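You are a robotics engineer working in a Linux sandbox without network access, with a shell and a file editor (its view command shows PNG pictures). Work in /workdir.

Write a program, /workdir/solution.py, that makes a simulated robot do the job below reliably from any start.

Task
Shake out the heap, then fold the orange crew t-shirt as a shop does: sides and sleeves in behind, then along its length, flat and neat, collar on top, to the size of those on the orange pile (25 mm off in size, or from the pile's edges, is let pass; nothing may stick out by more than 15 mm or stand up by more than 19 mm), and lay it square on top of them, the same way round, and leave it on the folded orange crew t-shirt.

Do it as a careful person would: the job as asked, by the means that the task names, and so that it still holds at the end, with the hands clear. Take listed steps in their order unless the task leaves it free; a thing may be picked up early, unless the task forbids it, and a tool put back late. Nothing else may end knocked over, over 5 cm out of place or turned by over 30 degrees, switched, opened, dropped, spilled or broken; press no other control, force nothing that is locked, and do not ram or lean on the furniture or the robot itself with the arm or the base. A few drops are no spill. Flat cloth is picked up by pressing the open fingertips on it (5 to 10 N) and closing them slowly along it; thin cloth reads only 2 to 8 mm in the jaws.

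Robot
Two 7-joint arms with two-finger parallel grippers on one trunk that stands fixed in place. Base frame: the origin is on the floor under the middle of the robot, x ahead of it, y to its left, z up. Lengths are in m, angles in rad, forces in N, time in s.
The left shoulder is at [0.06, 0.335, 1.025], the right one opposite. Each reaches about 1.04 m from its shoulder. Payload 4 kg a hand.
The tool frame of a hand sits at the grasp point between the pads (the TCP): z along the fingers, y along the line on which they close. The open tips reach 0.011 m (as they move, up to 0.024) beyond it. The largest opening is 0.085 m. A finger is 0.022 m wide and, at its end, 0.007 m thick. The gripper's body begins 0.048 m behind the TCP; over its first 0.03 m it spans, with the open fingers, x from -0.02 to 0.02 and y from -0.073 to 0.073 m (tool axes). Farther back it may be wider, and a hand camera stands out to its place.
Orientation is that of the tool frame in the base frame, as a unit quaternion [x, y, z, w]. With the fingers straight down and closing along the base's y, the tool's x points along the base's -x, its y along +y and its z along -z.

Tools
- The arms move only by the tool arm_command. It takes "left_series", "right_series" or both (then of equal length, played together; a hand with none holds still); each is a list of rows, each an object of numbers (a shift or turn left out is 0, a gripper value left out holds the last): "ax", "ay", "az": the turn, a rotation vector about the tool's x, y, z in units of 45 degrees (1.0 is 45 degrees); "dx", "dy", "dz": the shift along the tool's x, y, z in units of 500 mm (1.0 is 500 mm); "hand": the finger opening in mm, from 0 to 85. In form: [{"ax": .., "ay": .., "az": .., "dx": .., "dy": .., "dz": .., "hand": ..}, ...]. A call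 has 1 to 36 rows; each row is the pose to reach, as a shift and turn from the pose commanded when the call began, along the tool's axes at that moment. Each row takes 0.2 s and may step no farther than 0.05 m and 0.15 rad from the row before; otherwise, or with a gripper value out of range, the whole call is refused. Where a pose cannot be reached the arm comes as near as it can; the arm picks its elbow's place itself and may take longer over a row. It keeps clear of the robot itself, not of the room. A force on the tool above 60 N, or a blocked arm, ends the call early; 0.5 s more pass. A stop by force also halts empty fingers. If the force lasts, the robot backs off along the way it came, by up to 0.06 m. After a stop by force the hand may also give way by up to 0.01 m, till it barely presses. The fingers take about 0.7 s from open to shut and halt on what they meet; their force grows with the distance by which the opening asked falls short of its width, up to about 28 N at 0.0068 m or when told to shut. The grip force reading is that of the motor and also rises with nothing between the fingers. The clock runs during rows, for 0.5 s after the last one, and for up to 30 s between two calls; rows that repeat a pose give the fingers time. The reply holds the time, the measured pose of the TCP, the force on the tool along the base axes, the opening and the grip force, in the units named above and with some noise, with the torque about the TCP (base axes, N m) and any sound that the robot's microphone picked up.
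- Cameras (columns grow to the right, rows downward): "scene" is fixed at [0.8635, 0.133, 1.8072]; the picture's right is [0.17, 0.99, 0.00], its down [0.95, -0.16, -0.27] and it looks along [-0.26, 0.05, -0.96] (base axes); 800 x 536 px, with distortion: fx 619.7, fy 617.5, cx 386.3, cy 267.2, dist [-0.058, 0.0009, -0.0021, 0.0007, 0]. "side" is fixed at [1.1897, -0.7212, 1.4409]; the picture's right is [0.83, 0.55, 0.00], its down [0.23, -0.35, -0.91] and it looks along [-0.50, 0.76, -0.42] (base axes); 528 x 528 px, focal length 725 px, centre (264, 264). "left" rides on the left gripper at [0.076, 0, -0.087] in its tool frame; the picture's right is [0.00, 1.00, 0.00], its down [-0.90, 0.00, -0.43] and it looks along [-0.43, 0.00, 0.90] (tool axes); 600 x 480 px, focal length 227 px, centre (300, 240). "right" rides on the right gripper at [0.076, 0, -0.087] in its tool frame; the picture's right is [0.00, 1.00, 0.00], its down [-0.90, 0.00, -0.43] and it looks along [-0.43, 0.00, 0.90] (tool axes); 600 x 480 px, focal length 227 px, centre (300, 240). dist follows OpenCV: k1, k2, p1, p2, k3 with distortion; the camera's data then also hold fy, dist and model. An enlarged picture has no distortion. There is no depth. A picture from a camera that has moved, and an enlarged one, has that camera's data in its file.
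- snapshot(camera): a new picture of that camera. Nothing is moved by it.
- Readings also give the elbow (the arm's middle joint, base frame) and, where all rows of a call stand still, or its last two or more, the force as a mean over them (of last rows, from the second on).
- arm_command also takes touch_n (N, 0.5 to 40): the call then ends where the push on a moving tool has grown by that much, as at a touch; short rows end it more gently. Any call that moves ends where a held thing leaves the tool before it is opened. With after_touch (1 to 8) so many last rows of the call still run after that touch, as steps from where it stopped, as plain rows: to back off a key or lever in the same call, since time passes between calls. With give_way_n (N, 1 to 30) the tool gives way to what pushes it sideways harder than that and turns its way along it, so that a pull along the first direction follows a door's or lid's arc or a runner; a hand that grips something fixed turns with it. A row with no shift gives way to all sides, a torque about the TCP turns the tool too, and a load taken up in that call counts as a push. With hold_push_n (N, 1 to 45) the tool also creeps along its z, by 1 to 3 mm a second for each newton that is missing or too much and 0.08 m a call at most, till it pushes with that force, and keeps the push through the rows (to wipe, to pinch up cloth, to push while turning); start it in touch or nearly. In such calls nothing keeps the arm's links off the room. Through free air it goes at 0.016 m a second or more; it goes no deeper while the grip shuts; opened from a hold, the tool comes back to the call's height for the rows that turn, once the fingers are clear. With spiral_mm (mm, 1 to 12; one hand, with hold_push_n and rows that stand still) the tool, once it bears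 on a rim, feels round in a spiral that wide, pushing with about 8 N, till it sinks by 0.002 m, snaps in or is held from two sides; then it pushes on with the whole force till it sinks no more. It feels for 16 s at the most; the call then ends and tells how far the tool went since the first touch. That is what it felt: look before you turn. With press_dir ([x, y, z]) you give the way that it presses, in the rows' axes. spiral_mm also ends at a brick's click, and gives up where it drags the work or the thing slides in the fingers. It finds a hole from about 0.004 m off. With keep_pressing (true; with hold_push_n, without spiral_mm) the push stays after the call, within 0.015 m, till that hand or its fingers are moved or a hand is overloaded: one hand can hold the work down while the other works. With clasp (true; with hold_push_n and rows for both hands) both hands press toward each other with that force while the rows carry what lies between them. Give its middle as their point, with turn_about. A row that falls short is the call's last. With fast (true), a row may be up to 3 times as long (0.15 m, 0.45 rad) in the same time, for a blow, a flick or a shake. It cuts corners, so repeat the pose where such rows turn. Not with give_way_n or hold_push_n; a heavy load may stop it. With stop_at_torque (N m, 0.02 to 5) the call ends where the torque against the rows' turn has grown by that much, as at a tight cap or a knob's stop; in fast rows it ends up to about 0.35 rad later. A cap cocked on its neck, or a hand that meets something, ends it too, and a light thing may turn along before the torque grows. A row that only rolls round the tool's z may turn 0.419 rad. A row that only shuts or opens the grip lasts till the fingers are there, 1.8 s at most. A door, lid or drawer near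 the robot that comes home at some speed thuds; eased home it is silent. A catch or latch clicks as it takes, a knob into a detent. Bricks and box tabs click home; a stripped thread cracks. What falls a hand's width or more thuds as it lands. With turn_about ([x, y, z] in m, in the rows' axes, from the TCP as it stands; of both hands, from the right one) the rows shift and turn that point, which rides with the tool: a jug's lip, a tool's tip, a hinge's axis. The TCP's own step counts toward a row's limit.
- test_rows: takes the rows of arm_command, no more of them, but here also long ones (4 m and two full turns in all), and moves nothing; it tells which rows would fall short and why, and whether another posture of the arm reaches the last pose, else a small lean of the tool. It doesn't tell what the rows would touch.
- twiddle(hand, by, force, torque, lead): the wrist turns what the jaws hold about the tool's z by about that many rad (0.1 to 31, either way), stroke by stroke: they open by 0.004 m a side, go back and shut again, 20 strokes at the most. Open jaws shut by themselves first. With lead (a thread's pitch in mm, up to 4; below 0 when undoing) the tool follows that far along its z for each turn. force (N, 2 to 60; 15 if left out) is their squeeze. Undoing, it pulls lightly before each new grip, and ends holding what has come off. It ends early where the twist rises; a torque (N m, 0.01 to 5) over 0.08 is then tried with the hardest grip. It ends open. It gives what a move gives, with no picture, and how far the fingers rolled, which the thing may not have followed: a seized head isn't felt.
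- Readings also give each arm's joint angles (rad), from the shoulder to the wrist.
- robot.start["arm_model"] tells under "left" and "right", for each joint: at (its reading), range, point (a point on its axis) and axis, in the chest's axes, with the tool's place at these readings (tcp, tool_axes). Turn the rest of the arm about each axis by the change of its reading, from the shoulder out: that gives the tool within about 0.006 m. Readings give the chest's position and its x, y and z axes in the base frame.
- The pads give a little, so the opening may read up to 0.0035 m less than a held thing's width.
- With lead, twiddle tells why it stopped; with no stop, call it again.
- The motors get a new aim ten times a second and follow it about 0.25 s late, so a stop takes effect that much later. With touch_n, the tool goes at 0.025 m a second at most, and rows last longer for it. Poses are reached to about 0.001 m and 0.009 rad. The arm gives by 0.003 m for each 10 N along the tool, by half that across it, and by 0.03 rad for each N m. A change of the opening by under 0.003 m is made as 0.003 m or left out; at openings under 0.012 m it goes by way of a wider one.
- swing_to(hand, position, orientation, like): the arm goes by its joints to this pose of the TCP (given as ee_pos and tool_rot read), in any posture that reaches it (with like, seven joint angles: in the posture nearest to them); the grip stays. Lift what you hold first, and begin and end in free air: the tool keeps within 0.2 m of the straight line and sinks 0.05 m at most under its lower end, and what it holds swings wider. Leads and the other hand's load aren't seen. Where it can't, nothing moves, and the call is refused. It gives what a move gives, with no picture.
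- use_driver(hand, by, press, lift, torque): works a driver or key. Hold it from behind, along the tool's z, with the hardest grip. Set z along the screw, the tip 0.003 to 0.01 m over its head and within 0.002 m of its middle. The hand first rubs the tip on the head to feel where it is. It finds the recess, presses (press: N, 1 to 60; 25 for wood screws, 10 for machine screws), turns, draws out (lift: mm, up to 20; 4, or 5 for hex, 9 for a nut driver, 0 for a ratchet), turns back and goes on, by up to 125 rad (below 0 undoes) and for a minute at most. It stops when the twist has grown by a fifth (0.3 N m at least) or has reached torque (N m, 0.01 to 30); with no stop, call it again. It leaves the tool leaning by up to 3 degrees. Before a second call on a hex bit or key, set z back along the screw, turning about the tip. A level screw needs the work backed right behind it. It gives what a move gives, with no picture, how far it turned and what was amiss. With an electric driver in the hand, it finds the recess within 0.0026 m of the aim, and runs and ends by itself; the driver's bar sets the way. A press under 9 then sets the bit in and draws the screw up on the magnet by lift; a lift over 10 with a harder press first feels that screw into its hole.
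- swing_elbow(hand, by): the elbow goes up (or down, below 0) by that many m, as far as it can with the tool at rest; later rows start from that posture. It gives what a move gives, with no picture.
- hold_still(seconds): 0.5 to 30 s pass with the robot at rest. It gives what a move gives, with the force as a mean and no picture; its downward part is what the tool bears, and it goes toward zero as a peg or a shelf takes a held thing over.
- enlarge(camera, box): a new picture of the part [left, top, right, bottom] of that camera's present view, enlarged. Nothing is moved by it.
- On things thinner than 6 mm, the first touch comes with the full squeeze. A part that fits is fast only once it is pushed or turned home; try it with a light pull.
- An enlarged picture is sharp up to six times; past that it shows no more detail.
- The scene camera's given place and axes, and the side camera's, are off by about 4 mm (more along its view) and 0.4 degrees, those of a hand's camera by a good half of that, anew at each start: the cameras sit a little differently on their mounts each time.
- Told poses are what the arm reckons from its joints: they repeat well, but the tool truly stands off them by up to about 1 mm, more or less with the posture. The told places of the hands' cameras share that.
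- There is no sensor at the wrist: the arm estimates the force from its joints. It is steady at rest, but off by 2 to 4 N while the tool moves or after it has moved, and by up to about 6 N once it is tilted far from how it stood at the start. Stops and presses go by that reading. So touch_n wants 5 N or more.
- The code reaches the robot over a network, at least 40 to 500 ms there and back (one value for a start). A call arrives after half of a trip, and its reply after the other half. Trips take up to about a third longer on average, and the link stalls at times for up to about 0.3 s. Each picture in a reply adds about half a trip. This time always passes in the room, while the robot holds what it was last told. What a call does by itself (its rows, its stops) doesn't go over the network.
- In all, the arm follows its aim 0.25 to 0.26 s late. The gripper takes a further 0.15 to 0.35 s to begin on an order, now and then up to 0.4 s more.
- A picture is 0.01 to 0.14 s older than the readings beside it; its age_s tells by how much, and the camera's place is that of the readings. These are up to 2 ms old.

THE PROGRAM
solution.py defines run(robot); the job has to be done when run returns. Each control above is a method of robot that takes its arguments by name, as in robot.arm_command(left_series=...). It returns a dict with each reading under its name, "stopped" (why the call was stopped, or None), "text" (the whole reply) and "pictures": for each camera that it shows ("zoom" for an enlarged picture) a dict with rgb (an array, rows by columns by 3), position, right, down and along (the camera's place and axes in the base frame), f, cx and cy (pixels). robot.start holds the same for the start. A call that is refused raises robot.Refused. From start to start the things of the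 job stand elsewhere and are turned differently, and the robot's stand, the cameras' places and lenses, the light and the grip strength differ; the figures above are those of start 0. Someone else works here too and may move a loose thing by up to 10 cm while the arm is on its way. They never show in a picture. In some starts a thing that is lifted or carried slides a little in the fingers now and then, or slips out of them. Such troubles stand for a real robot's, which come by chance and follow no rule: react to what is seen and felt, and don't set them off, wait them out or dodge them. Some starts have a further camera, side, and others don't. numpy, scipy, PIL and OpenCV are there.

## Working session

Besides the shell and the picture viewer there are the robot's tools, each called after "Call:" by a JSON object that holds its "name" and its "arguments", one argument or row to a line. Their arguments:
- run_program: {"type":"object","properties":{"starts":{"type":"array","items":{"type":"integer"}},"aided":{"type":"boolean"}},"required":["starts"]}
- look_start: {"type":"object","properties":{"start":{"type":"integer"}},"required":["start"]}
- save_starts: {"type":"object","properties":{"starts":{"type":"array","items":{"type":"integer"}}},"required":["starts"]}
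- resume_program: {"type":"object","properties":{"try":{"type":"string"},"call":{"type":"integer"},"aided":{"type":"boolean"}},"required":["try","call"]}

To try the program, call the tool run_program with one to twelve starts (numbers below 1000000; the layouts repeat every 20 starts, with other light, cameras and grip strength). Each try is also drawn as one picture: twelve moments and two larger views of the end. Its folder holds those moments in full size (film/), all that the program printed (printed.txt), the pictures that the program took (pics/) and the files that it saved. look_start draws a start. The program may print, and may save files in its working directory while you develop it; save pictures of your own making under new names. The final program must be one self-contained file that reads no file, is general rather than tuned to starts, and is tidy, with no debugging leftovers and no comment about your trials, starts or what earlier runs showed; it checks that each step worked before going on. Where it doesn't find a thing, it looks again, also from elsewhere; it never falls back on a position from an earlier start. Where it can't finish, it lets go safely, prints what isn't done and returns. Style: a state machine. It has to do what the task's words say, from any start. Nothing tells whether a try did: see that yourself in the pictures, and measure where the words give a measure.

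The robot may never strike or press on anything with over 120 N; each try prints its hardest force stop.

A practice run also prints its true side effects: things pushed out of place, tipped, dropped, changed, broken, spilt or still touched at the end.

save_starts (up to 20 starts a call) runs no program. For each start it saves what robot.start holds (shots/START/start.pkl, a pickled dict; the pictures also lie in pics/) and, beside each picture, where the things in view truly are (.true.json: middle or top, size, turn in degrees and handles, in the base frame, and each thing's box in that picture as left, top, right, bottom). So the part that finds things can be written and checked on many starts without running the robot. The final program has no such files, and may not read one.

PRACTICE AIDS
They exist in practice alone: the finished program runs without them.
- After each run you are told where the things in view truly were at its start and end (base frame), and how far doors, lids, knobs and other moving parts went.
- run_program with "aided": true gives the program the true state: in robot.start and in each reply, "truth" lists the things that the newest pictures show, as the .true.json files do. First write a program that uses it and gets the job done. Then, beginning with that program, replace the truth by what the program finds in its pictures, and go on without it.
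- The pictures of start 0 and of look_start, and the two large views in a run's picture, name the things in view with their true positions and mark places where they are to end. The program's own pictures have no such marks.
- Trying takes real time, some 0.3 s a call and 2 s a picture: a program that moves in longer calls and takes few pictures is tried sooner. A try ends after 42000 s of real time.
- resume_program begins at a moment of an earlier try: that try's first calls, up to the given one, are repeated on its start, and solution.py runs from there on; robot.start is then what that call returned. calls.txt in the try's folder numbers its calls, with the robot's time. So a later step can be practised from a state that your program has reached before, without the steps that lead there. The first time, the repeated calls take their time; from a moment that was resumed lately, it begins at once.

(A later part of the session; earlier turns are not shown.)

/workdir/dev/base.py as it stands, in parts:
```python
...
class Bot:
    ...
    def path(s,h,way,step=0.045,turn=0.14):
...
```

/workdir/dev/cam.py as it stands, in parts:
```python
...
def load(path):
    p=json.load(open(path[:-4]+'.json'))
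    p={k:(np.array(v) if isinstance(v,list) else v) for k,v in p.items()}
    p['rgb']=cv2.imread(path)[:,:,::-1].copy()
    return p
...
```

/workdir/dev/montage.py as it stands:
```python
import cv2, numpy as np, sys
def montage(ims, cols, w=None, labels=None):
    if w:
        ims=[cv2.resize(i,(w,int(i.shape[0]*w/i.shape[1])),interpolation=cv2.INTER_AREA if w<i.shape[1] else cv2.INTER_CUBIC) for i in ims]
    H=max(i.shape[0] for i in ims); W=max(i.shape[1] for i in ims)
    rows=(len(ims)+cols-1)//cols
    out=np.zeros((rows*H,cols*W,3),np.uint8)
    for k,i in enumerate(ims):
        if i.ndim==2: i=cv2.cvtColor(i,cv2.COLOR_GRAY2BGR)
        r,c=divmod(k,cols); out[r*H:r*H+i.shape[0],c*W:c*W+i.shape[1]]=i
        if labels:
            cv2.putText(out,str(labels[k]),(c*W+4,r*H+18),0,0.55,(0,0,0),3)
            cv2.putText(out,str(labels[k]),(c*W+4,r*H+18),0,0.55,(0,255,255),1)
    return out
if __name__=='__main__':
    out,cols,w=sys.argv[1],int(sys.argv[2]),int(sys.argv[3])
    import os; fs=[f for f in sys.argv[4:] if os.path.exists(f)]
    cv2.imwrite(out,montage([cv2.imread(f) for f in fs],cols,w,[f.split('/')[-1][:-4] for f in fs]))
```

```bash
cd /workdir; cat dev/cam.py dev/tops.py dev/mock0.py dev/kin.py; ls runs/007_start4/pics | tr '\n' ' '; grep -v '^     [JK]' runs/007_start4/log.txt | cut -c1-210 | tail -75
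```

```text
import cv2, numpy as np, json, pickle
def load(path):
    p=json.load(open(path[:-4]+'.json'))
    p={k:(np.array(v) if isinstance(v,list) else v) for k,v in p.items()}
    p['rgb']=cv2.imread(path)[:,:,::-1].copy()
    return p
def project(p,P):
    d=np.asarray(P,float)-p['position']
    z=d@p['along']; x=d@p['right']/z; y=d@p['down']/z
    if 'dist' in p:
        k1,k2,p1,p2,k3=p['dist']; r=x*x+y*y; s=1+k1*r+k2*r*r+k3*r**3
        x,y=x*s+2*p1*x*y+p2*(r+2*x*x), y*s+p1*(r+2*y*y)+2*p2*x*y
    u=p['f']*x+p['cx']; v=p.get('fy',p['f'])*y+p['cy']
    u=np.where(z>0.02,u,-1e4)
    return np.stack([u,v],-1)
def top(p,z=0.74,x0=0.25,x1=1.35,y0=-0.85,y1=0.95,res=0.002):
    xs=np.arange(x1,x0,-res); ys=np.arange(y1,y0,-res)
    X,Y=np.meshgrid(xs,ys,indexing='ij')
    uv=project(p,np.stack([X,Y,np.full_like(X,z)],-1)).astype(np.float32)
    return cv2.remap(p['rgb'],uv[...,0],uv[...,1],cv2.INTER_LINEAR)
def grid(im,x1=1.35,y1=0.95,res=0.002):
    im=im.copy()
    for x in np.arange(0,1.5,0.1):
        r=int(round((x1-x)/res)); cv2.line(im,(0,r),(im.shape[1],r),(0,255,0),1); cv2.putText(im,'%.1f'%x,(0,r),0,0.4,(255,255,255))
    for y in np.arange(-1,1,0.1):
        c=int(round((y1-y)/res)); cv2.line(im,(c,0),(c,im.shape[0]),(0,255,0),1); cv2.putText(im,'%.1f'%y,(c,12),0,0.4,(255,255,255))
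    return im
import sys,glob,cv2,numpy as np
sys.path.insert(0,'/workdir/dev'); from cam import *
def looks(d,cam='right'):
    out=[]
    for f in sorted(glob.glob(d+'/pics/*_%s.png'%cam)):
        p=load(f)
        if p['position'][2]>1.36 and abs(p['along'][0]+0.09)<0.1 and p['position'][0]<0.6: out.append((f,p))
    return out
def tile(p,label,res=0.002):
    im=top(p,0.745,0.33,1.15,-0.55,0.3,res)[:,:,::-1].copy(); cv2.putText(im,label,(3,14),0,0.5,(255,255,255),1); return im
def sheet(ims,cols,out):
    h,w=ims[0].shape[:2]; ims=ims+[np.zeros_like(ims[0])]*(-len(ims)%cols)
    cv2.imwrite(out,np.vstack([np.hstack(ims[i:i+cols]) for i in range(0,len(ims),cols)]))
if __name__=='__main__':
    n=int(sys.argv[2]); ims=[]
    for d in sys.argv[3:]:
        L=looks(d)
        if len(L)>n: ims.append(tile(L[n][1],d.split('/')[-1]+' '+L[n][0].split('/')[-1][:3]))
    sheet(ims,4,sys.argv[1])
import pickle,sys,numpy as np,os
sys.path.insert(0,'/workdir/dev'); from kin import *
ns={}; exec(open('/workdir/solution.py').read(),ns)
class R:
    Refused=Exception
    def __init__(s,k):
        s.start=pickle.load(open(f'/workdir/shots/{k}/start.pkl','rb')); s.st=dict(s.start); s.t=0
        s.arm={h:Arm(s.start['arm_model'][h]) for h in ('left','right')}
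        s.st['truth']=s.start['truth']=[dict(name='orange crew t-shirt',centre=[0.65,0,0.76],top_z=0.87,lies_open=0.1,neck=[0.7,0,0.75],own_corners=[[0.6,0.03,0.75],[0.68,-0.02,0.745],[0.56,-0.08,0.9],[0.6,0,0.9]])]
    def upd(s,h):
        a=s.arm[h]; p,Rm,_,P=a.fk(a.q); s.st[h+'_ee_pos']=p.tolist(); s.st[h+'_tool_rot']=Rot.from_matrix(Rm).as_quat().tolist(); s.st[h+'_joint angles']=a.q.tolist(); s.st[h+'_elbow']=P[3].tolist()
    def arm_command(s,fast=False,**kw):
        text='a: b'; dur=None
        for h in ('left','right'):
            if h+'_series' not in kw: continue
            rows=kw[h+'_series']; assert 1<=len(rows)<=36; a=s.arm[h]
            if dur is None: dur=np.full(len(rows),0.2)
            p0=np.array(s.st[h+'_ee_pos']); r0=Rot.from_quat(s.st[h+'_tool_rot']); p,r=p0,r0
            for i,x in enumerate(rows):
                q=p0+r0.apply([x['dx']*.5,x['dy']*.5,x['dz']*.5]); u=r0*Rot.from_rotvec(np.array([x['ax'],x['ay'],x['az']])*np.pi/4)
                k=3 if fast else 1
                assert np.linalg.norm(q-p)<=0.05*k and (r.inv()*u).magnitude()<=0.15*k
                q0=a.q.copy()
                for f in (0.5,1): a.q,ep,er=a.ik(p+(q-p)*f,(r*Rot.from_rotvec((r.inv()*u).as_rotvec()*f)).as_matrix())
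                dur[i]=max(dur[i],np.abs(a.q-q0).max()/1.1)
                if ep>0.005 or er>0.03: text+='\n%s out of reach row %d %.3f %.2f'%(h,i,ep,er)
                p,r=q,u
            s.upd(h)
            for x in rows:
                if 'hand' in x: s.st[h+'_finger_gap']=x['hand']/1000
        s.t+=dur.sum()+0.7; s.st['time']=round(s.t,1); s.st['text']=text
        return dict(s.st)
    def swing_to(s,hand,position,orientation,like):
        a=s.arm[hand]; a.q,_,_=a.ik(np.array(position),Rot.from_quat(orientation).as_matrix(),np.array(like,float),80); s.upd(hand); s.t+=7.5; s.st['time']=round(s.t,1); s.st['text']='a: b'; return dict(s.st)
    def snapshot(s,camera): s.t+=0.25; return {'pictures':{camera:None}}
    def enlarge(s,camera,box): return {'pictures':{'zoom':None}}
os.makedirs('/tmp/m',exist_ok=True); os.chdir('/tmp/m')
for k in map(int,sys.argv[1:]):
    if os.path.exists('log.txt'): os.remove('log.txt')
    r=R(k); ns['run'](r); print(k,round(r.t),'s; shortfalls',open('log.txt').read().count('out of reach'))
import numpy as np
from scipy.spatial.transform import Rotation as Rot
def rodr(a,t):
    K=np.array([[0,-a[2],a[1]],[a[2],0,-a[0]],[-a[1],a[0],0]])
    return np.eye(3)+np.sin(t)*K+(1-np.cos(t))*K@K
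class Arm:
    def __init__(s,m,chest=(0,0,1.025)):
        s.at=np.array(m['at']); s.ax=np.array(m['axis']); s.ax/=np.linalg.norm(s.ax,axis=1)[:,None]; s.pt=np.array(m['point'])+chest
        s.rng=np.array(m['range']); s.tcp=np.array(m['tcp'])+chest; s.R=Rot.from_matrix(np.array(m['tool_axes']).T).as_matrix(); s.q=s.at.copy()
    def fk(s,q):
        R=np.eye(3); t=np.zeros(3); A=[];P=[]
        for i in range(7):
            A.append(R@s.ax[i]); P.append(R@s.pt[i]+t)
            Q=rodr(s.ax[i],q[i]-s.at[i]); t=R@(s.pt[i]-Q@s.pt[i])+t; R=R@Q
        p=R@s.tcp+t; A=np.array(A); P=np.array(P)
        return p,R@s.R,np.vstack([np.cross(A,p-P).T,A.T]),P
    def ik(s,p,R,q=None,n=25,W=np.ones(7)):
        q=(s.q if q is None else q).copy()
        for _ in range(n):
            c,C,J,_=s.fk(q); e=np.r_[p-c,Rot.from_matrix(R@C.T).as_rotvec()]
            if np.abs(e).max()<2e-4: break
            w=W.copy()
            for _ in range(3):
                Jw=J*w; dq=w*(Jw.T@np.linalg.solve(Jw@Jw.T+1e-4*np.eye(6),e))
                hit=((q>=s.rng[:,1]-1e-6)&(dq>0))|((q<=s.rng[:,0]+1e-6)&(dq<0))
                if not hit.any(): break
                w[hit]=0
            dq*=min(1,0.2/max(np.abs(dq).max(),1e-9)); q=np.clip(q+dq,s.rng[:,0],s.rng[:,1])
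        c,C,J,_=s.fk(q)
        return q,np.linalg.norm(p-c),Rot.from_matrix(R@C.T).magnitude()
000_left.json 000_left.png 000_right.json 000_right.png 000_scene.json 000_scene.png 000_side.json 000_side.png 005_left.json 005_left.png 006_right.json 006_right.png 016_left.json 016_left.png 017_scene.json 017_scene.png 025_scene.json 025_scene.png 026_side.json 026_side.png 030_scene.json 030_scene.png 034_left.json 034_left.png 035_right.json 035_right.png 036_scene.json 036_scene.png 037_side.json 037_side.png 041_left.json 041_left.png 042_right.json 042_right.png 044_scene.json 044_scene.png 049_scene.json 049_scene.png 050_side.json 050_side.png 053_scene.json 053_scene.png 056_left.json 056_left.png 057_right.json 057_right.png 059_scene.json 059_scene.png 060_side.json 060_side.png 061_zoom.json 061_zoom.png 068_scene.json 068_scene.png 069_left.json 069_left.png 070_right.json 070_right.png 072_scene.json 072_scene.png 078_scene.json 078_scene.png 079_right.json 079_right.png 080_left.json 080_left.png 082_scene.json 082_scene.png 084_left.json 084_left.png 085_right.json 085_right.png 086_scene.json 086_scene.png 087_side.json 087_side.png 088_zoom.json 088_zoom.png 091_left.json 091_left.png 092_right.json 092_right.png 095_scene.json 095_scene.png 096_side.json 096_side.png 097_scene.json 097_scene.png 098_side.json 098_side.png 099_left.json 099_left.png 100_right.json 100_right.png #24 look[5] t 67.8 wall 3190 L [0.489, 0.139, 1.29] 85.2 0.0 [-1.1, -1.7, 0.0] R [0.489, -0.2, 1.29] 85.2 0.1 [-0.3, 0.3, -3.1]
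  snap left call 25
  snap right call 26
  snap scene call 27
  snap side call 28
#29 hem over[10] t 71.8 wall 3226 L [0.935, 0.074, 0.748] 55.3 0.1 [1.0, -1.4, -0.6] R [0.901, -0.337, 0.745] 55.3 0.0 [1.2, 1.1, -3.3]
#30 hem pinch[9] t 81.7 wall 3662 L [0.937, 0.072, 0.749] 3.2 33.8 [0.5, -2.2, 7.0] R [0.902, -0.337, 0.745] 4.8 9.5 [-0.8, -0.6, 7.3]
  snap left call 31
  snap right call 32
#33 hem up[9] t 85.0 wall 3797 L [0.623, 0.071, 1.495] 3.2 34.7 [2.5, -2.4, 0.9] R [0.626, -0.331, 1.493] 4.4 8.7 [2.6, 1.6, -1.3]
  snap scene call 34
#35 taut[14] t 87.1 wall 3868 L [0.622, 0.085, 1.494] 3.2 34.9 [2.1, -4.1, 3.6] R [0.626, -0.346, 1.493] 4.8 8.5 [1.2, 3.1, 0.6]
     ! stopped in row 6 (right hand): the force on the tool changed by as much as was asked; the commanded pose now lies on the row's line, as far along as the tool got
half 0.208
#36 ease[1] t 88.0 wall 3900 L [0.623, 0.078, 1.496] 3.2 35.0 [2.0, -1.5, 3.6] R [0.626, -0.34, 1.494] 4.4 8.2 [0.4, 0.9, -0.1]
#37 shake[9] t 90.6 wall 4002 L [0.622, 0.079, 1.497] 3.2 35.1 [0.8, -3.1, 2.4] R [0.625, -0.339, 1.495] 4.4 8.8 [0.1, 0.3, -1.2]
  snap scene call 38
  snap side call 39
#40 lay[23] t 97.0 wall 4232 L [1.02, 0.078, 0.764] 3.2 34.8 [-0.5, -0.9, 2.9] R [1.019, -0.338, 0.763] 4.4 8.7 [0.3, 0.3, -0.7]
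  snap scene call 41
#42 let go[5] t 99.2 wall 4294 L [1.001, 0.075, 0.858] 45.2 0.1 [1.0, -3.2, 6.6] R [0.998, -0.339, 0.843] 44.4 0.1 [1.0, 0.0, -2.3]
#43 look[6] t 102.1 wall 4302 L [0.494, 0.138, 1.283] 85.2 0.0 [-0.5, -2.2, 0.2] R [0.487, -0.201, 1.287] 85.2 0.1 [0.5, 0.7, -3.3]
  snap left call 44
  snap right call 45
  snap scene call 46
  snap side call 47
  zoom right call 48
frame [1.055, -0.142] [-1.0, -0.023] L 0.623 keys [[-0.008, 0.216], [0.008, -0.216], [0.529, -0.25], [0.532, 0.264], [0.623, 0.0]]
#49 clear[4] t 106.1 wall 4317 L [0.549, 0.121, 0.94] 85.2 0.0 [0.7, 0.2, 1.4] R [0.548, -0.379, 0.94] 85.2 0.1 [0.1, 0.4, -3.0]
#50 side over[8] t 109.7 wall 4343 L [0.965, 0.058, 0.75] 55.3 0.0 [1.3, -1.2, 3.4] R [0.545, 0.09, 0.751] 55.3 0.0 [0.5, 1.2, -2.2]
#51 side pinch[9] t 122.5 wall 4853 L [0.966, 0.057, 0.75] 6.5 6.4 [0.7, -1.0, 6.7] R [0.546, 0.092, 0.75] 6.8 8.3 [-0.9, 1.3, 6.6]
#52 side arc[8] t 125.1 wall 4967 L [0.967, -0.057, 0.757] 6.5 6.1 [-2.5, -1.8, 7.1] R [0.545, -0.11, 0.755] 6.5 7.1 [1.7, 1.9, 0.6]
  snap scene call 53
  snap left call 54
  snap right call 55
#56 side off[5] t 129.2 wall 5149 L [0.968, -0.057, 0.855] 35.2 0.1 [-0.8, -1.2, 5.8] R [0.543, -0.111, 0.843] 35.2 0.0 [-0.4, 0.0, -3.2]
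  snap scene call 57
#58 clear[4] t 132.1 wall 5172 L [0.549, 0.121, 0.931] 35.2 0.0 [0.8, -1.7, 0.8] R [0.551, -0.379, 0.94] 35.2 0.0 [-0.6, 1.2, -1.9]
#59 side over[9] t 135.8 wall 5217 L [0.556, -0.385, 0.749] 55.3 0.1 [1.5, -0.9, 2.8] R [0.973, -0.345, 0.747] 55.3 0.1 [1.4, -0.1, -0.3]
#60 side pinch[9] t 149.6 wall 5697 L [0.558, -0.386, 0.749] 7.7 8.5 [0.6, -2.1, 7.0] R [0.976, -0.344, 0.748] 5.3 4.8 [1.1, 2.0, 6.3]
#61 side arc[6] t 151.4 wall 5761 L [0.553, -0.213, 0.754] 7.1 7.0 [1.9, -2.3, 5.8] R [0.971, -0.235, 0.75] 3.2 34.3 [1.8, -0.9, 3.4]
  snap scene call 62
  snap right call 63
  snap left call 64
#65 side off[5] t 154.7 wall 5876 L [0.553, -0.213, 0.843] 35.2 0.1 [1.4, -1.1, 2.9] R [0.97, -0.236, 0.833] 35.2 0.1 [1.4, 0.5, -2.5]
  snap scene call 66
#67 look[6] t 158.9 wall 5890 L [0.493, 0.139, 1.29] 85.2 0.0 [-0.7, -1.4, 0.9] R [0.49, -0.196, 1.291] 84.8 0.0 [-0.8, 1.0, -2.2]
  snap left call 68
  snap right call 69
  snap scene call 70
  snap side call 71
  zoom right call 72
#73 top over[8] t 163.7 wall 5936 L [0.463, -0.035, 0.75] 55.3 0.0 [0.4, -1.3, -0.2] R [0.468, -0.277, 0.75] 54.7 0.1 [-0.5, 0.0, -0.2]
#74 top pinch[9] t 167.3 wall 6030 L [0.464, -0.038, 0.743] 0.0 25.8 [-0.1, -4.1, 7.0] R [0.469, -0.276, 0.742] 0.0 27.9 [-0.6, 1.2, 7.3]
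  snap left call 75
  snap right call 76
#77 peel[11] t 171.0 wall 6093 L [0.699, -0.037, 1.413] 0.0 25.6 [1.2, -2.5, 2.7] R [0.702, -0.273, 1.413] 0.0 28.2 [2.5, 1.9, -2.6]
  snap scene call 78
  snap side call 79
Traceback (most recent call last):
  File "solution.py", line 198, in run
    try: body(b,*v)
         ~~~~^^^^^^
  File "solution.py", line 320, in body
    for h in HANDS: held(b,h)
                    ~~~~^^^^^
  File "solution.py", line 204, in held
    if b.gap(h)<0.0007: raise RuntimeError('nothing in '+h)
                        ^^^^^^^^^^^^^^^^^^^^^^^^^^^^^^^^^^^
RuntimeError: nothing in left

  snap scene call 80
  snap side call 81
  snap left call 82
  snap right call 83
```

```bash
cd /workdir; ls runs/007_start{1,4,11,15}/pics/*zoom.png; python3 dev/montage.py view/m.png 4 480 runs/007_start{1,4,11,15}/pics/*zoom.png; python3 - <<'E'
import sys; sys.path.insert(0,'dev'); from cam import *
import glob
for f in sorted(glob.glob('runs/007_start4/pics/*left.png')):
    p=load(f); print(f[-12:],p['position'].round(3),p['along'].round(2))
E
```

```text
runs/007_start1/pics/060_zoom.png
runs/007_start1/pics/088_zoom.png
runs/007_start11/pics/060_zoom.png
runs/007_start11/pics/084_zoom.png
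runs/007_start11/pics/109_zoom.png
runs/007_start15/pics/060_zoom.png
runs/007_start15/pics/088_zoom.png
runs/007_start15/pics/113_zoom.png
runs/007_start4/pics/061_zoom.png
runs/007_start4/pics/088_zoom.png
000_left.png [0.418 0.466 1.119] [ 0.43 -0.   -0.9 ]
005_left.png [0.522 0.141 1.42 ] [-0.09 -0.   -1.  ]
016_left.png [0.54  0.171 1.178] [-0.15  0.   -0.99]
034_left.png [0.522 0.139 1.42 ] [-0.09  0.   -1.  ]
041_left.png [0.925 0.073 0.882] [ 0.24 -0.   -0.97]
056_left.png [0.528 0.138 1.414] [-0.11  0.   -0.99]
069_left.png [ 0.922 -0.039  0.882] [ 0.47 -0.14 -0.87]
080_left.png [ 0.541 -0.196  0.887] [ 0.17 -0.25 -0.95]
084_left.png [0.526 0.14  1.42 ] [-0.1  0.  -1. ]
091_left.png [ 0.539 -0.036  0.854] [-0.43 -0.01 -0.9 ]
099_left.png [ 0.633 -0.01   1.528] [ 0.62 -0.2  -0.76]
```

View /workdir/view/m.png

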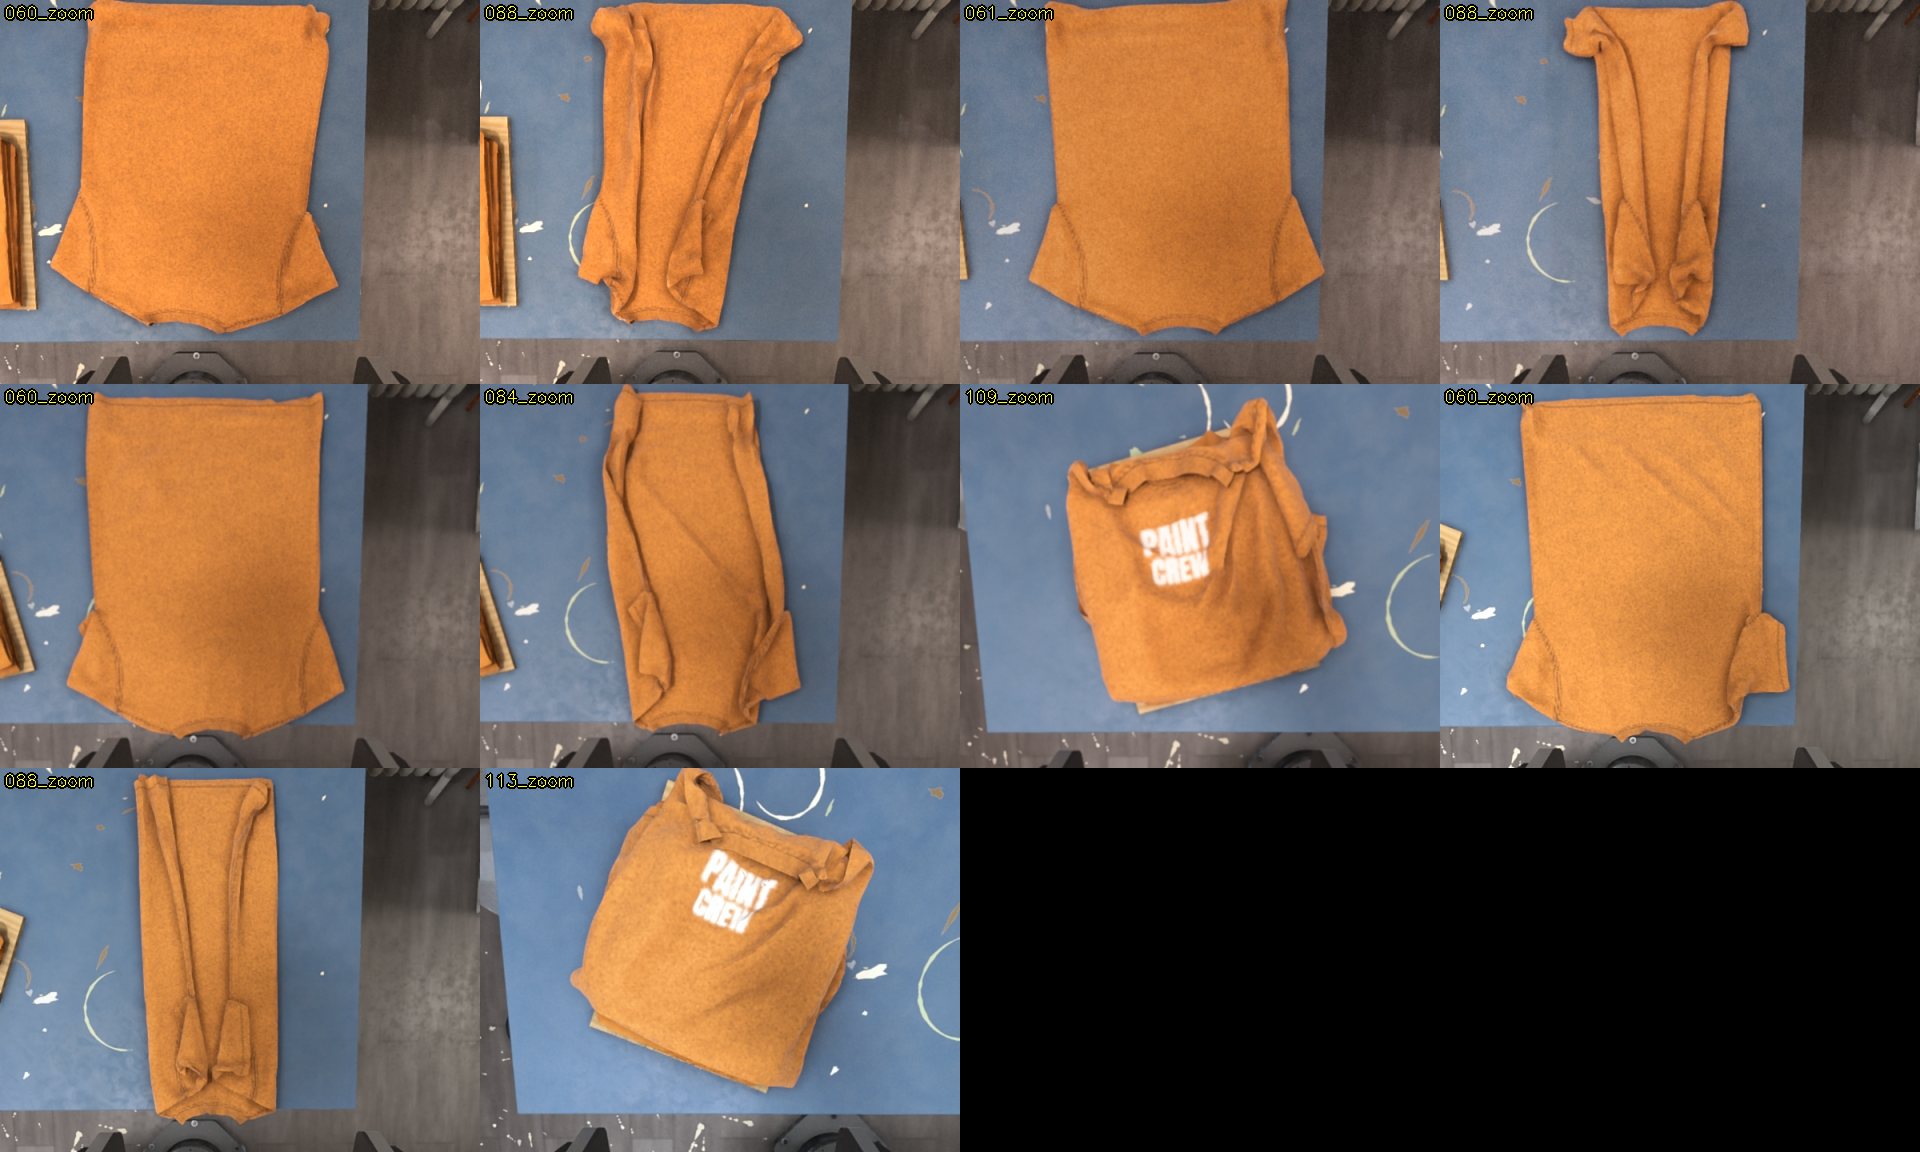

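View /workdir/start0/pics/000_side.png

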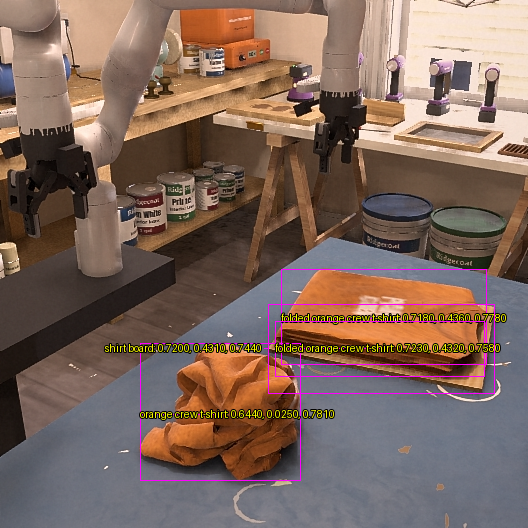

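```bash
cd /workdir; ls runs/007_start15/pics | grep png | tail -22 | tr '\n' ' '; python3 dev/montage.py view/m.png 4 480 $(ls runs/007_start15/pics/*.png | tail -20); grep -v '^     [J]' runs/007_start15/log.txt | cut -c1-200 | tail -42
```

```text
082_scene.png 084_left.png 085_right.png 086_scene.png 087_side.png 088_zoom.png 092_left.png 093_right.png 095_scene.png 096_side.png 098_scene.png 099_side.png 101_scene.png 102_side.png 104_scene.png 105_side.png 106_left.png 107_right.png 110_scene.png 111_side.png 112_left.png 113_zoom.png #65 side off[5] t 152.3 wall 5503 L [0.489, -0.183, 0.842] 34.8 0.1 [-1.6, 0.4, 0.3] R [0.971, -0.21, 0.843] 35.2 0.0 [0.0, -2.3, 4.0]
     K [[1.036, -0.026, 0.756], [1.009, -0.253, 0.758], [0.479, -0.191, 0.759], [0.476, -0.091, 0.761], [0.392, -0.14, 0.753]] 0.5 0.778
  snap scene call 66
#67 look[6] t 156.9 wall 5517 L [0.491, 0.141, 1.29] 85.2 0.0 [0.6, 0.9, 1.2] R [0.491, -0.2, 1.289] 85.2 0.0 [0.2, -0.2, 1.5]
     K [[1.036, -0.026, 0.756], [1.009, -0.253, 0.758], [0.479, -0.191, 0.759], [0.476, -0.091, 0.761], [0.392, -0.14, 0.753]] 0.5 0.778
  snap left call 68
  snap right call 69
  snap scene call 70
  snap side call 71
  zoom right call 72
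#73 top over[8] t 161.5 wall 5548 L [0.422, -0.02, 0.749] 45.2 0.1 [0.2, -0.7, 1.8] R [0.428, -0.265, 0.749] 45.2 0.1 [0.0, -0.6, -0.1]
     K [[1.036, -0.026, 0.756], [1.009, -0.253, 0.758], [0.479, -0.191, 0.759], [0.476, -0.091, 0.76], [0.392, -0.139, 0.752]] 0.51 0.778
#74 top pinch[6] t 170.8 wall 5834 L [0.423, -0.022, 0.745] 6.8 4.2 [-1.0, -1.5, 7.2] R [0.431, -0.265, 0.744] 6.5 6.4 [0.9, 0.8, 7.1]
     K [[1.035, -0.027, 0.756], [1.006, -0.256, 0.755], [0.479, -0.188, 0.766], [0.476, -0.089, 0.76], [0.397, -0.139, 0.744]] 0.5 0.778
  snap left call 75
  snap right call 76
#77 peel[11] t 174.7 wall 5945 L [0.703, -0.022, 1.438] 2.0 20.7 [-0.5, 3.4, -0.5] R [0.702, -0.262, 1.439] 4.4 20.5 [1.5, 0.4, 2.4]
     K [[0.679, 0.002, 0.85], [0.681, -0.318, 0.877], [0.774, -0.219, 1.325], [0.767, -0.015, 1.307], [0.688, -0.152, 1.422]] 0.15 1.468
  snap scene call 78
  snap side call 79
#80 over[8] t 178.6 wall 6040 L [0.806, 0.518, 1.425] 2.0 20.8 [-1.7, 2.4, 0.3] R [0.721, 0.29, 1.428] 4.4 20.2 [-1.0, -0.8, 5.1]
     K [[0.849, 0.528, 0.839], [0.744, 0.195, 0.864], [0.777, 0.331, 1.32], [0.848, 0.492, 1.278], [0.743, 0.403, 1.408]] 0.1 1.457
  snap scene call 81
  snap side call 82
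#83 down[12] t 183.2 wall 6151 L [0.528, 0.629, 1.13] 2.0 20.7 [-0.9, 0.6, 0.5] R [0.44, 0.398, 1.129] 4.4 21.1 [0.4, 0.4, 4.6]
     K [[0.824, 0.539, 0.755], [0.629, 0.254, 0.742], [0.505, 0.443, 1.005], [0.581, 0.604, 0.966], [0.466, 0.514, 1.104]] 0.35 1.155
  snap scene call 84
  snap side call 85
#86 fold[13] t 188.0 wall 6321 L [0.832, 0.508, 0.811] 2.0 21.0 [-1.0, 1.0, 0.2] R [0.746, 0.28, 0.811] 4.1 21.6 [2.1, -1.8, 5.3]
     K [[0.824, 0.541, 0.756], [0.629, 0.254, 0.742], [0.708, 0.325, 0.793], [0.776, 0.532, 0.795], [0.762, 0.398, 0.823]] 0.34 0.856
  snap scene call 87
  snap side call 88
  snap left call 89
  snap right call 90
#91 off[6] t 192.5 wall 6512 L [0.814, 0.515, 0.911] 39.9 0.0 [-1.4, 0.5, 1.2] R [0.726, 0.289, 0.911] 39.9 0.2 [1.1, -0.7, 2.7]
     K [[0.824, 0.541, 0.756], [0.629, 0.254, 0.742], [0.707, 0.324, 0.794], [0.777, 0.532, 0.796], [0.767, 0.392, 0.806]] 0.35 0.841
#92 see[4] t 195.1 wall 6524 L [0.5, 0.44, 1.151] 84.8 0.1 [0.7, 0.6, 0.1] R [0.599, -0.1, 1.099] 84.8 0.0 [1.3, 0.9, 5.5]
     K [[0.824, 0.541, 0.756], [0.629, 0.254, 0.742], [0.707, 0.324, 0.794], [0.777, 0.532, 0.796], [0.767, 0.392, 0.806]] 0.35 0.841
  snap scene call 93
  snap side call 94
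  snap left call 95
  zoom left call 96
```

View /workdir/view/m.png

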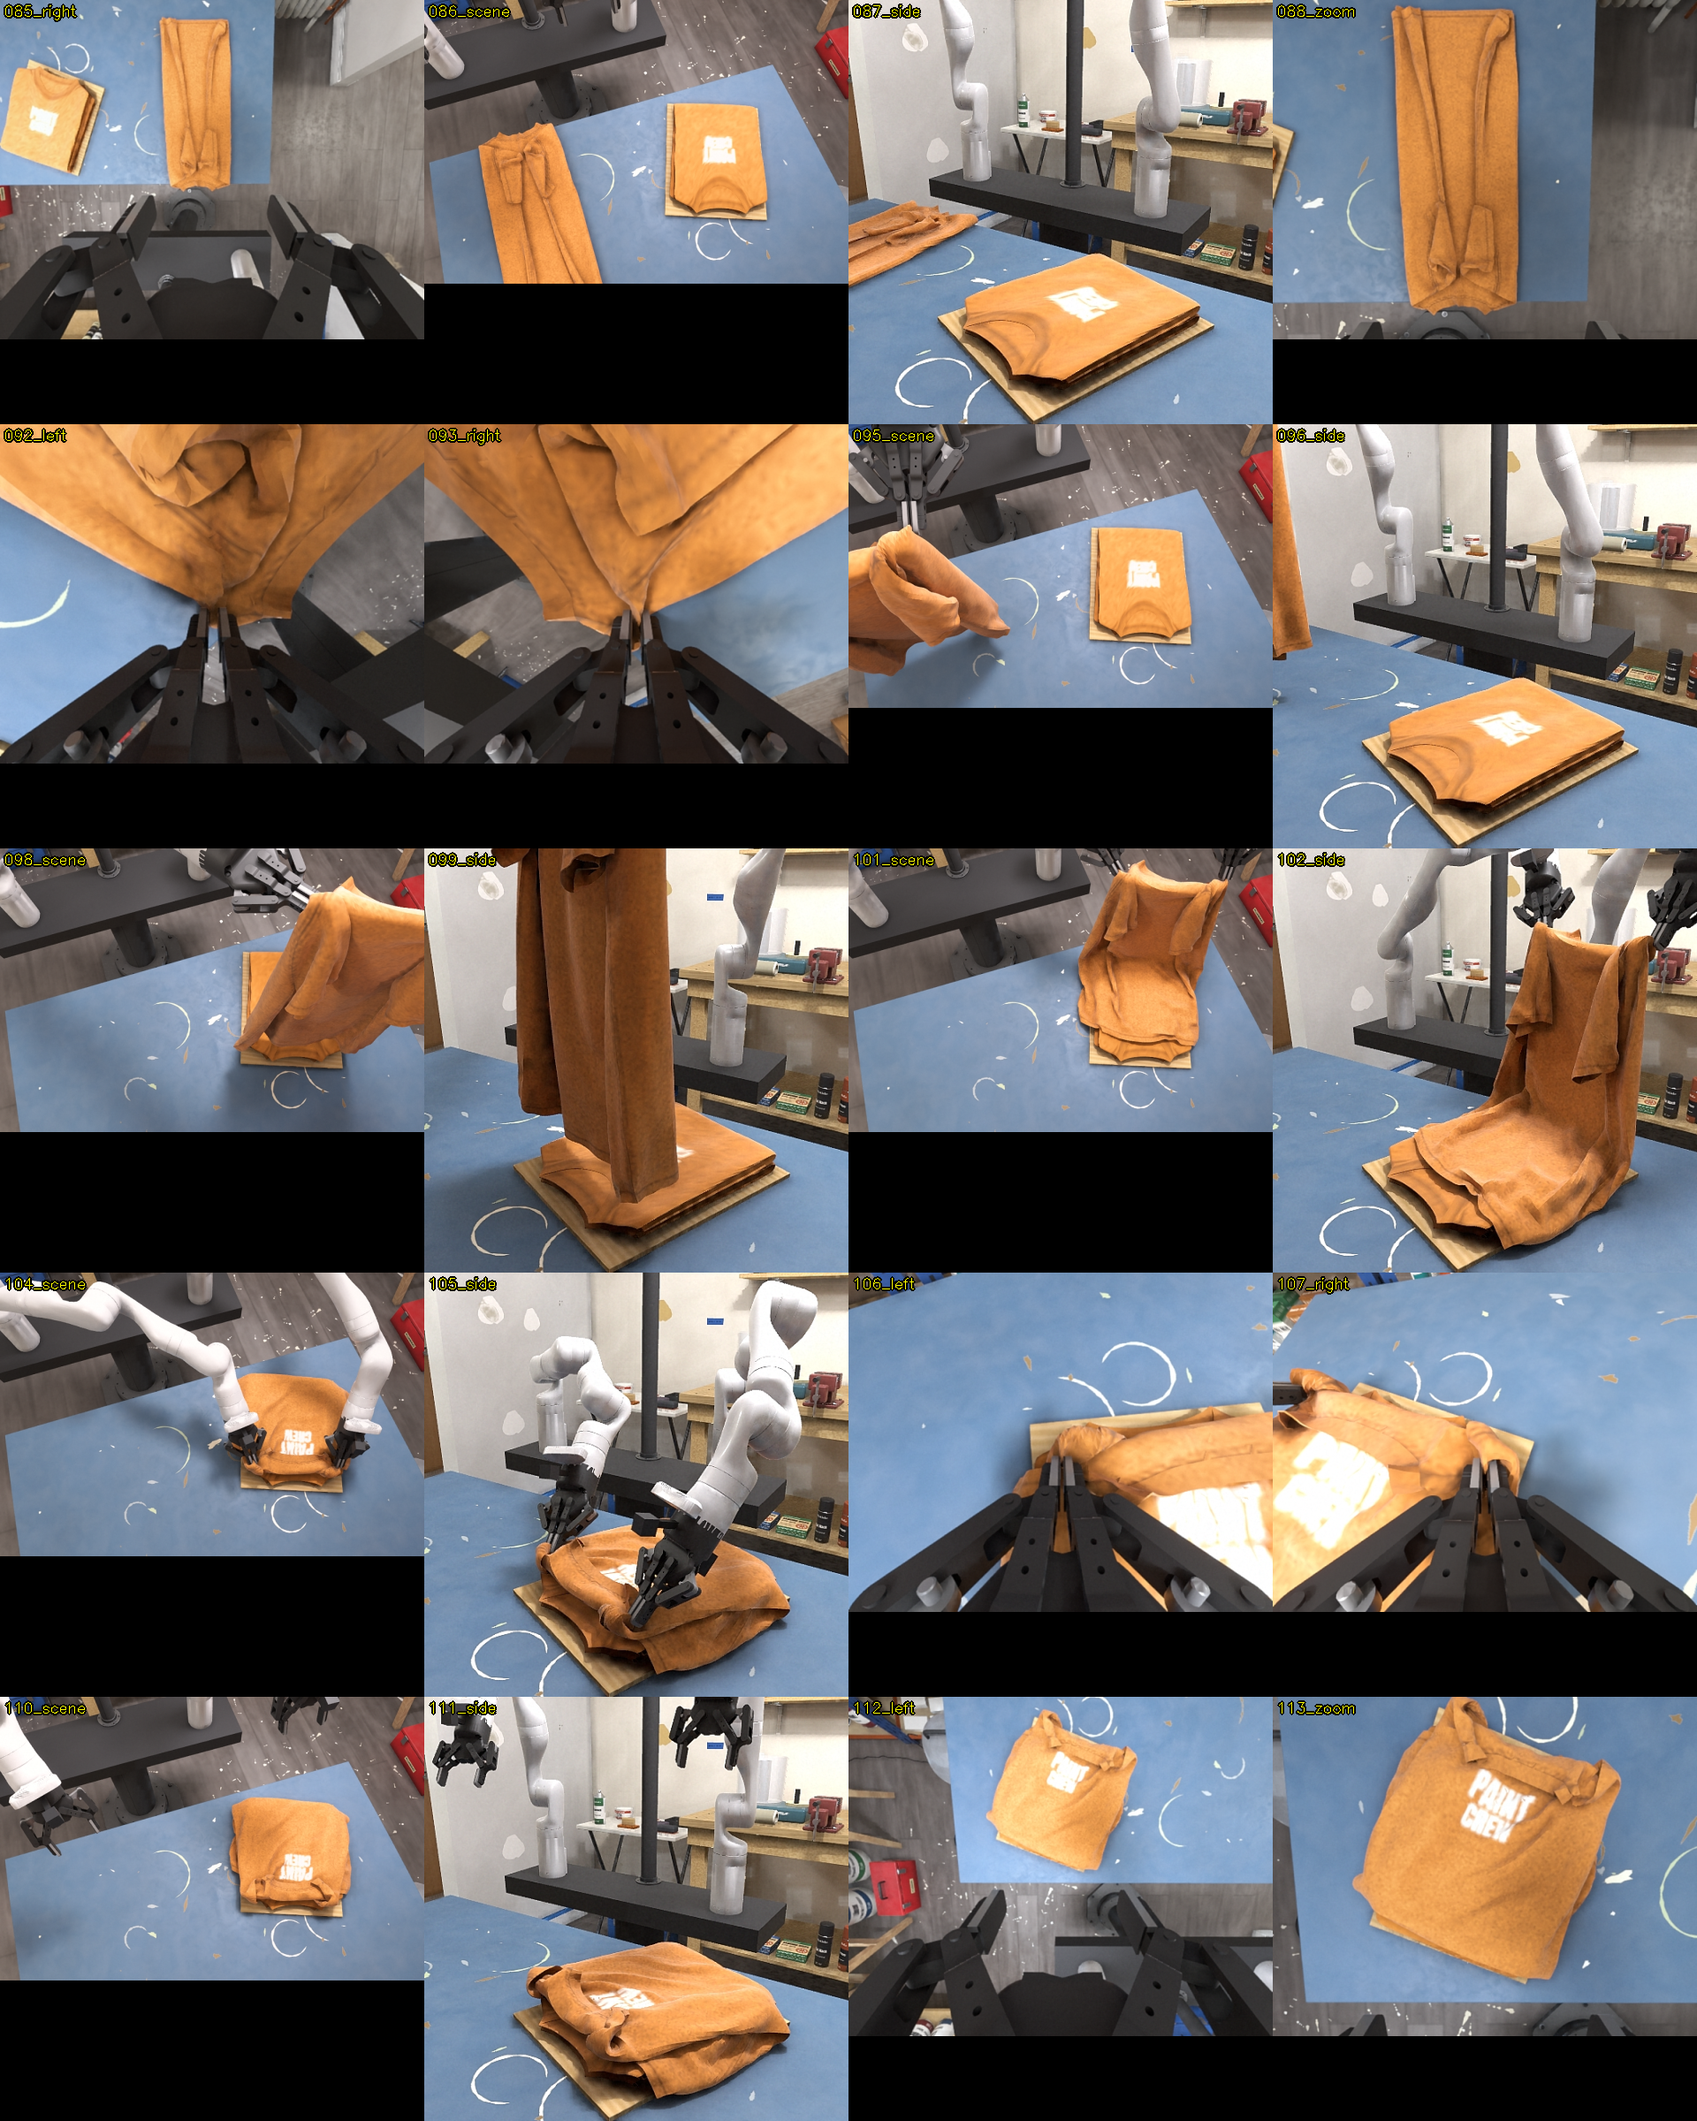

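```bash
cd /workdir; python3 - <<'E'
import pickle,json,glob,numpy as np
for k in [1000,1021,1042,1063,1084,1105,1128,1149,1172,1195,1216,1238]+list(range(20)):
    try: s=pickle.load(open(f'shots/{k}/start.pkl','rb'))
    except Exception as e: continue
    t=[]
    for f in glob.glob(f'shots/{k}/pics/*.true.json'):
        j=json.load(open(f)); j=j if isinstance(j,list) else j.get('things',j)
        t+=[x for x in j if x['name']=='orange pile']
    P=t[0]; c=np.array(P['top']); a=np.radians(P['yaw']+90); u=np.array([np.cos(a),np.sin(a),0]); v=np.array([-u[1],u[0],0])
    r=lambda p:np.linalg.norm(p-[0.06,-0.335,1.025])
    print(k,k%20,'f %.2f'%s['pictures']['scene']['f'],'cx %.1f'%s['pictures']['scene']['cx'],'side' in s['pictures'],c[:2],round(P['yaw']+90,1),'C reach %.3f'%r(c+0.2*u-0.12*v+[0,0,0.35]),'A %.3f'%r(c+0.11*u-0.13*v+[0,0,0.02]),'chest',np.round(s['chest position'],3), [np.round(np.array(s['arm_model'][h]['range'])[6],2).tolist() for h in ('left','right')][0])
E
```

```text
1000 0 f 537.20 cx 386.3 True [0.72  0.431] 14.0 C reach 1.131 A 1.063 chest [0.    0.    1.025] [-3.05, 3.05]
1021 1 f 674.30 cx 386.3 True [0.661 0.387] 0.0 C reach 1.008 A 0.951 chest [-0.    -0.     1.025] [-3.05, 3.05]
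1042 2 f 556.40 cx 386.3 True [0.708 0.397] 9.0 C reach 1.084 A 1.019 chest [-0.    -0.     1.025] [-3.05, 3.05]
1063 3 f 701.70 cx 386.3 True [0.663 0.452] 3.0 C reach 1.061 A 1.003 chest [0.    0.    1.025] [-3.05, 3.05]
1084 4 f 531.30 cx 386.3 True [0.713 0.45 ] 4.0 C reach 1.102 A 1.041 chest [-0.     0.     1.025] [-3.05, 3.05]
1105 5 f 596.20 cx 386.3 True [0.717 0.396] 5.0 C reach 1.076 A 1.013 chest [-0.     0.     1.025] [-3.05, 3.05]
1128 8 f 606.60 cx 386.3 True [0.673 0.426] 15.0 C reach 1.095 A 1.028 chest [-0.    -0.     1.025] [-3.05, 3.05]
1149 9 f 701.70 cx 386.3 True [0.709 0.452] -17.0 C reach 1.018 A 0.979 chest [0.    0.    1.025] [-3.05, 3.05]
1172 12 f 684.00 cx 386.3 True [0.711 0.407] -6.0 C reach 1.037 A 0.984 chest [ 0.    -0.     1.025] [-3.05, 3.05]
1195 15 f 629.20 cx 386.3 True [0.671 0.441] -21.0 C reach 0.966 A 0.934 chest [0.    0.    1.025] [-3.05, 3.05]
1216 16 f 701.60 cx 386.3 True [0.707 0.412] 12.0 C reach 1.102 A 1.036 chest [0.    0.    1.025] [-3.05, 3.05]
1238 18 f 655.40 cx 386.3 True [0.638 0.4  ] 12.0 C reach 1.041 A 0.977 chest [ 0.    -0.     1.025] [-3.05, 3.05]
0 0 f 619.70 cx 386.3 True [0.72  0.431] 14.0 C reach 1.131 A 1.063 chest [0.    0.    1.025] [-3.05, 3.05]
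1 1 f 554.20 cx 386.3 True [0.661 0.387] 0.0 C reach 1.008 A 0.951 chest [-0.     0.     1.025] [-3.05, 3.05]
2 2 f 544.40 cx 386.3 True [0.708 0.397] 9.0 C reach 1.084 A 1.019 chest [0.    0.    1.025] [-3.05, 3.05]
3 3 f 701.70 cx 386.3 True [0.663 0.452] 3.0 C reach 1.061 A 1.003 chest [-0.    -0.     1.025] [-3.05, 3.05]
4 4 f 669.40 cx 386.3 True [0.713 0.45 ] 4.0 C reach 1.102 A 1.041 chest [-0.     0.     1.025] [-3.05, 3.05]
5 5 f 701.70 cx 386.3 True [0.717 0.396] 5.0 C reach 1.076 A 1.013 chest [-0.    -0.     1.025] [-3.05, 3.05]
6 6 f 588.10 cx 386.3 True [0.65  0.444] 6.0 C reach 1.057 A 0.997 chest [0.    0.    1.025] [-3.05, 3.05]
7 7 f 540.10 cx 386.3 True [0.708 0.422] 7.0 C reach 1.092 A 1.028 chest [-0.    -0.     1.025] [-3.05, 3.05]
8 8 f 609.60 cx 386.3 True [0.673 0.426] 15.0 C reach 1.095 A 1.028 chest [0.    0.    1.025] [-3.05, 3.05]
9 9 f 596.90 cx 386.3 True [0.708 0.452] -17.0 C reach 1.018 A 0.978 chest [0.    0.    1.025] [-3.05, 3.05]
10 10 f 701.70 cx 386.3 True [0.639 0.456] 0.0 C reach 1.034 A 0.980 chest [-0.    -0.     1.025] [-3.05, 3.05]
11 11 f 594.60 cx 386.3 True [0.658 0.425] 15.0 C reach 1.083 A 1.016 chest [ 0.    -0.     1.025] [-3.05, 3.05]
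12 12 f 568.30 cx 386.3 True [0.711 0.407] -6.0 C reach 1.037 A 0.984 chest [ 0.    -0.     1.025] [-3.05, 3.05]
13 13 f 683.00 cx 386.3 True [0.696 0.407] 11.0 C reach 1.087 A 1.021 chest [0.    0.    1.025] [-3.05, 3.05]
14 14 f 543.00 cx 386.3 True [0.715 0.419] -12.0 C reach 1.024 A 0.977 chest [-0.     0.     1.025] [-3.05, 3.05]
15 15 f 645.90 cx 386.3 True [0.671 0.441] -21.0 C reach 0.966 A 0.934 chest [ 0.    -0.     1.025] [-3.05, 3.05]
16 16 f 585.50 cx 386.3 True [0.707 0.412] 12.0 C reach 1.102 A 1.036 chest [0.    0.    1.025] [-3.05, 3.05]
17 17 f 650.10 cx 386.3 True [0.648 0.423] 7.0 C reach 1.046 A 0.985 chest [-0.    -0.     1.025] [-3.05, 3.05]
18 18 f 679.00 cx 386.3 True [0.637 0.4  ] 12.0 C reach 1.041 A 0.976 chest [-0.     0.     1.025] [-3.05, 3.05]
19 19 f 664.00 cx 386.3 True [0.642 0.444] 1.0 C reach 1.032 A 0.977 chest [0.    0.    1.025] [-3.05, 3.05]
```

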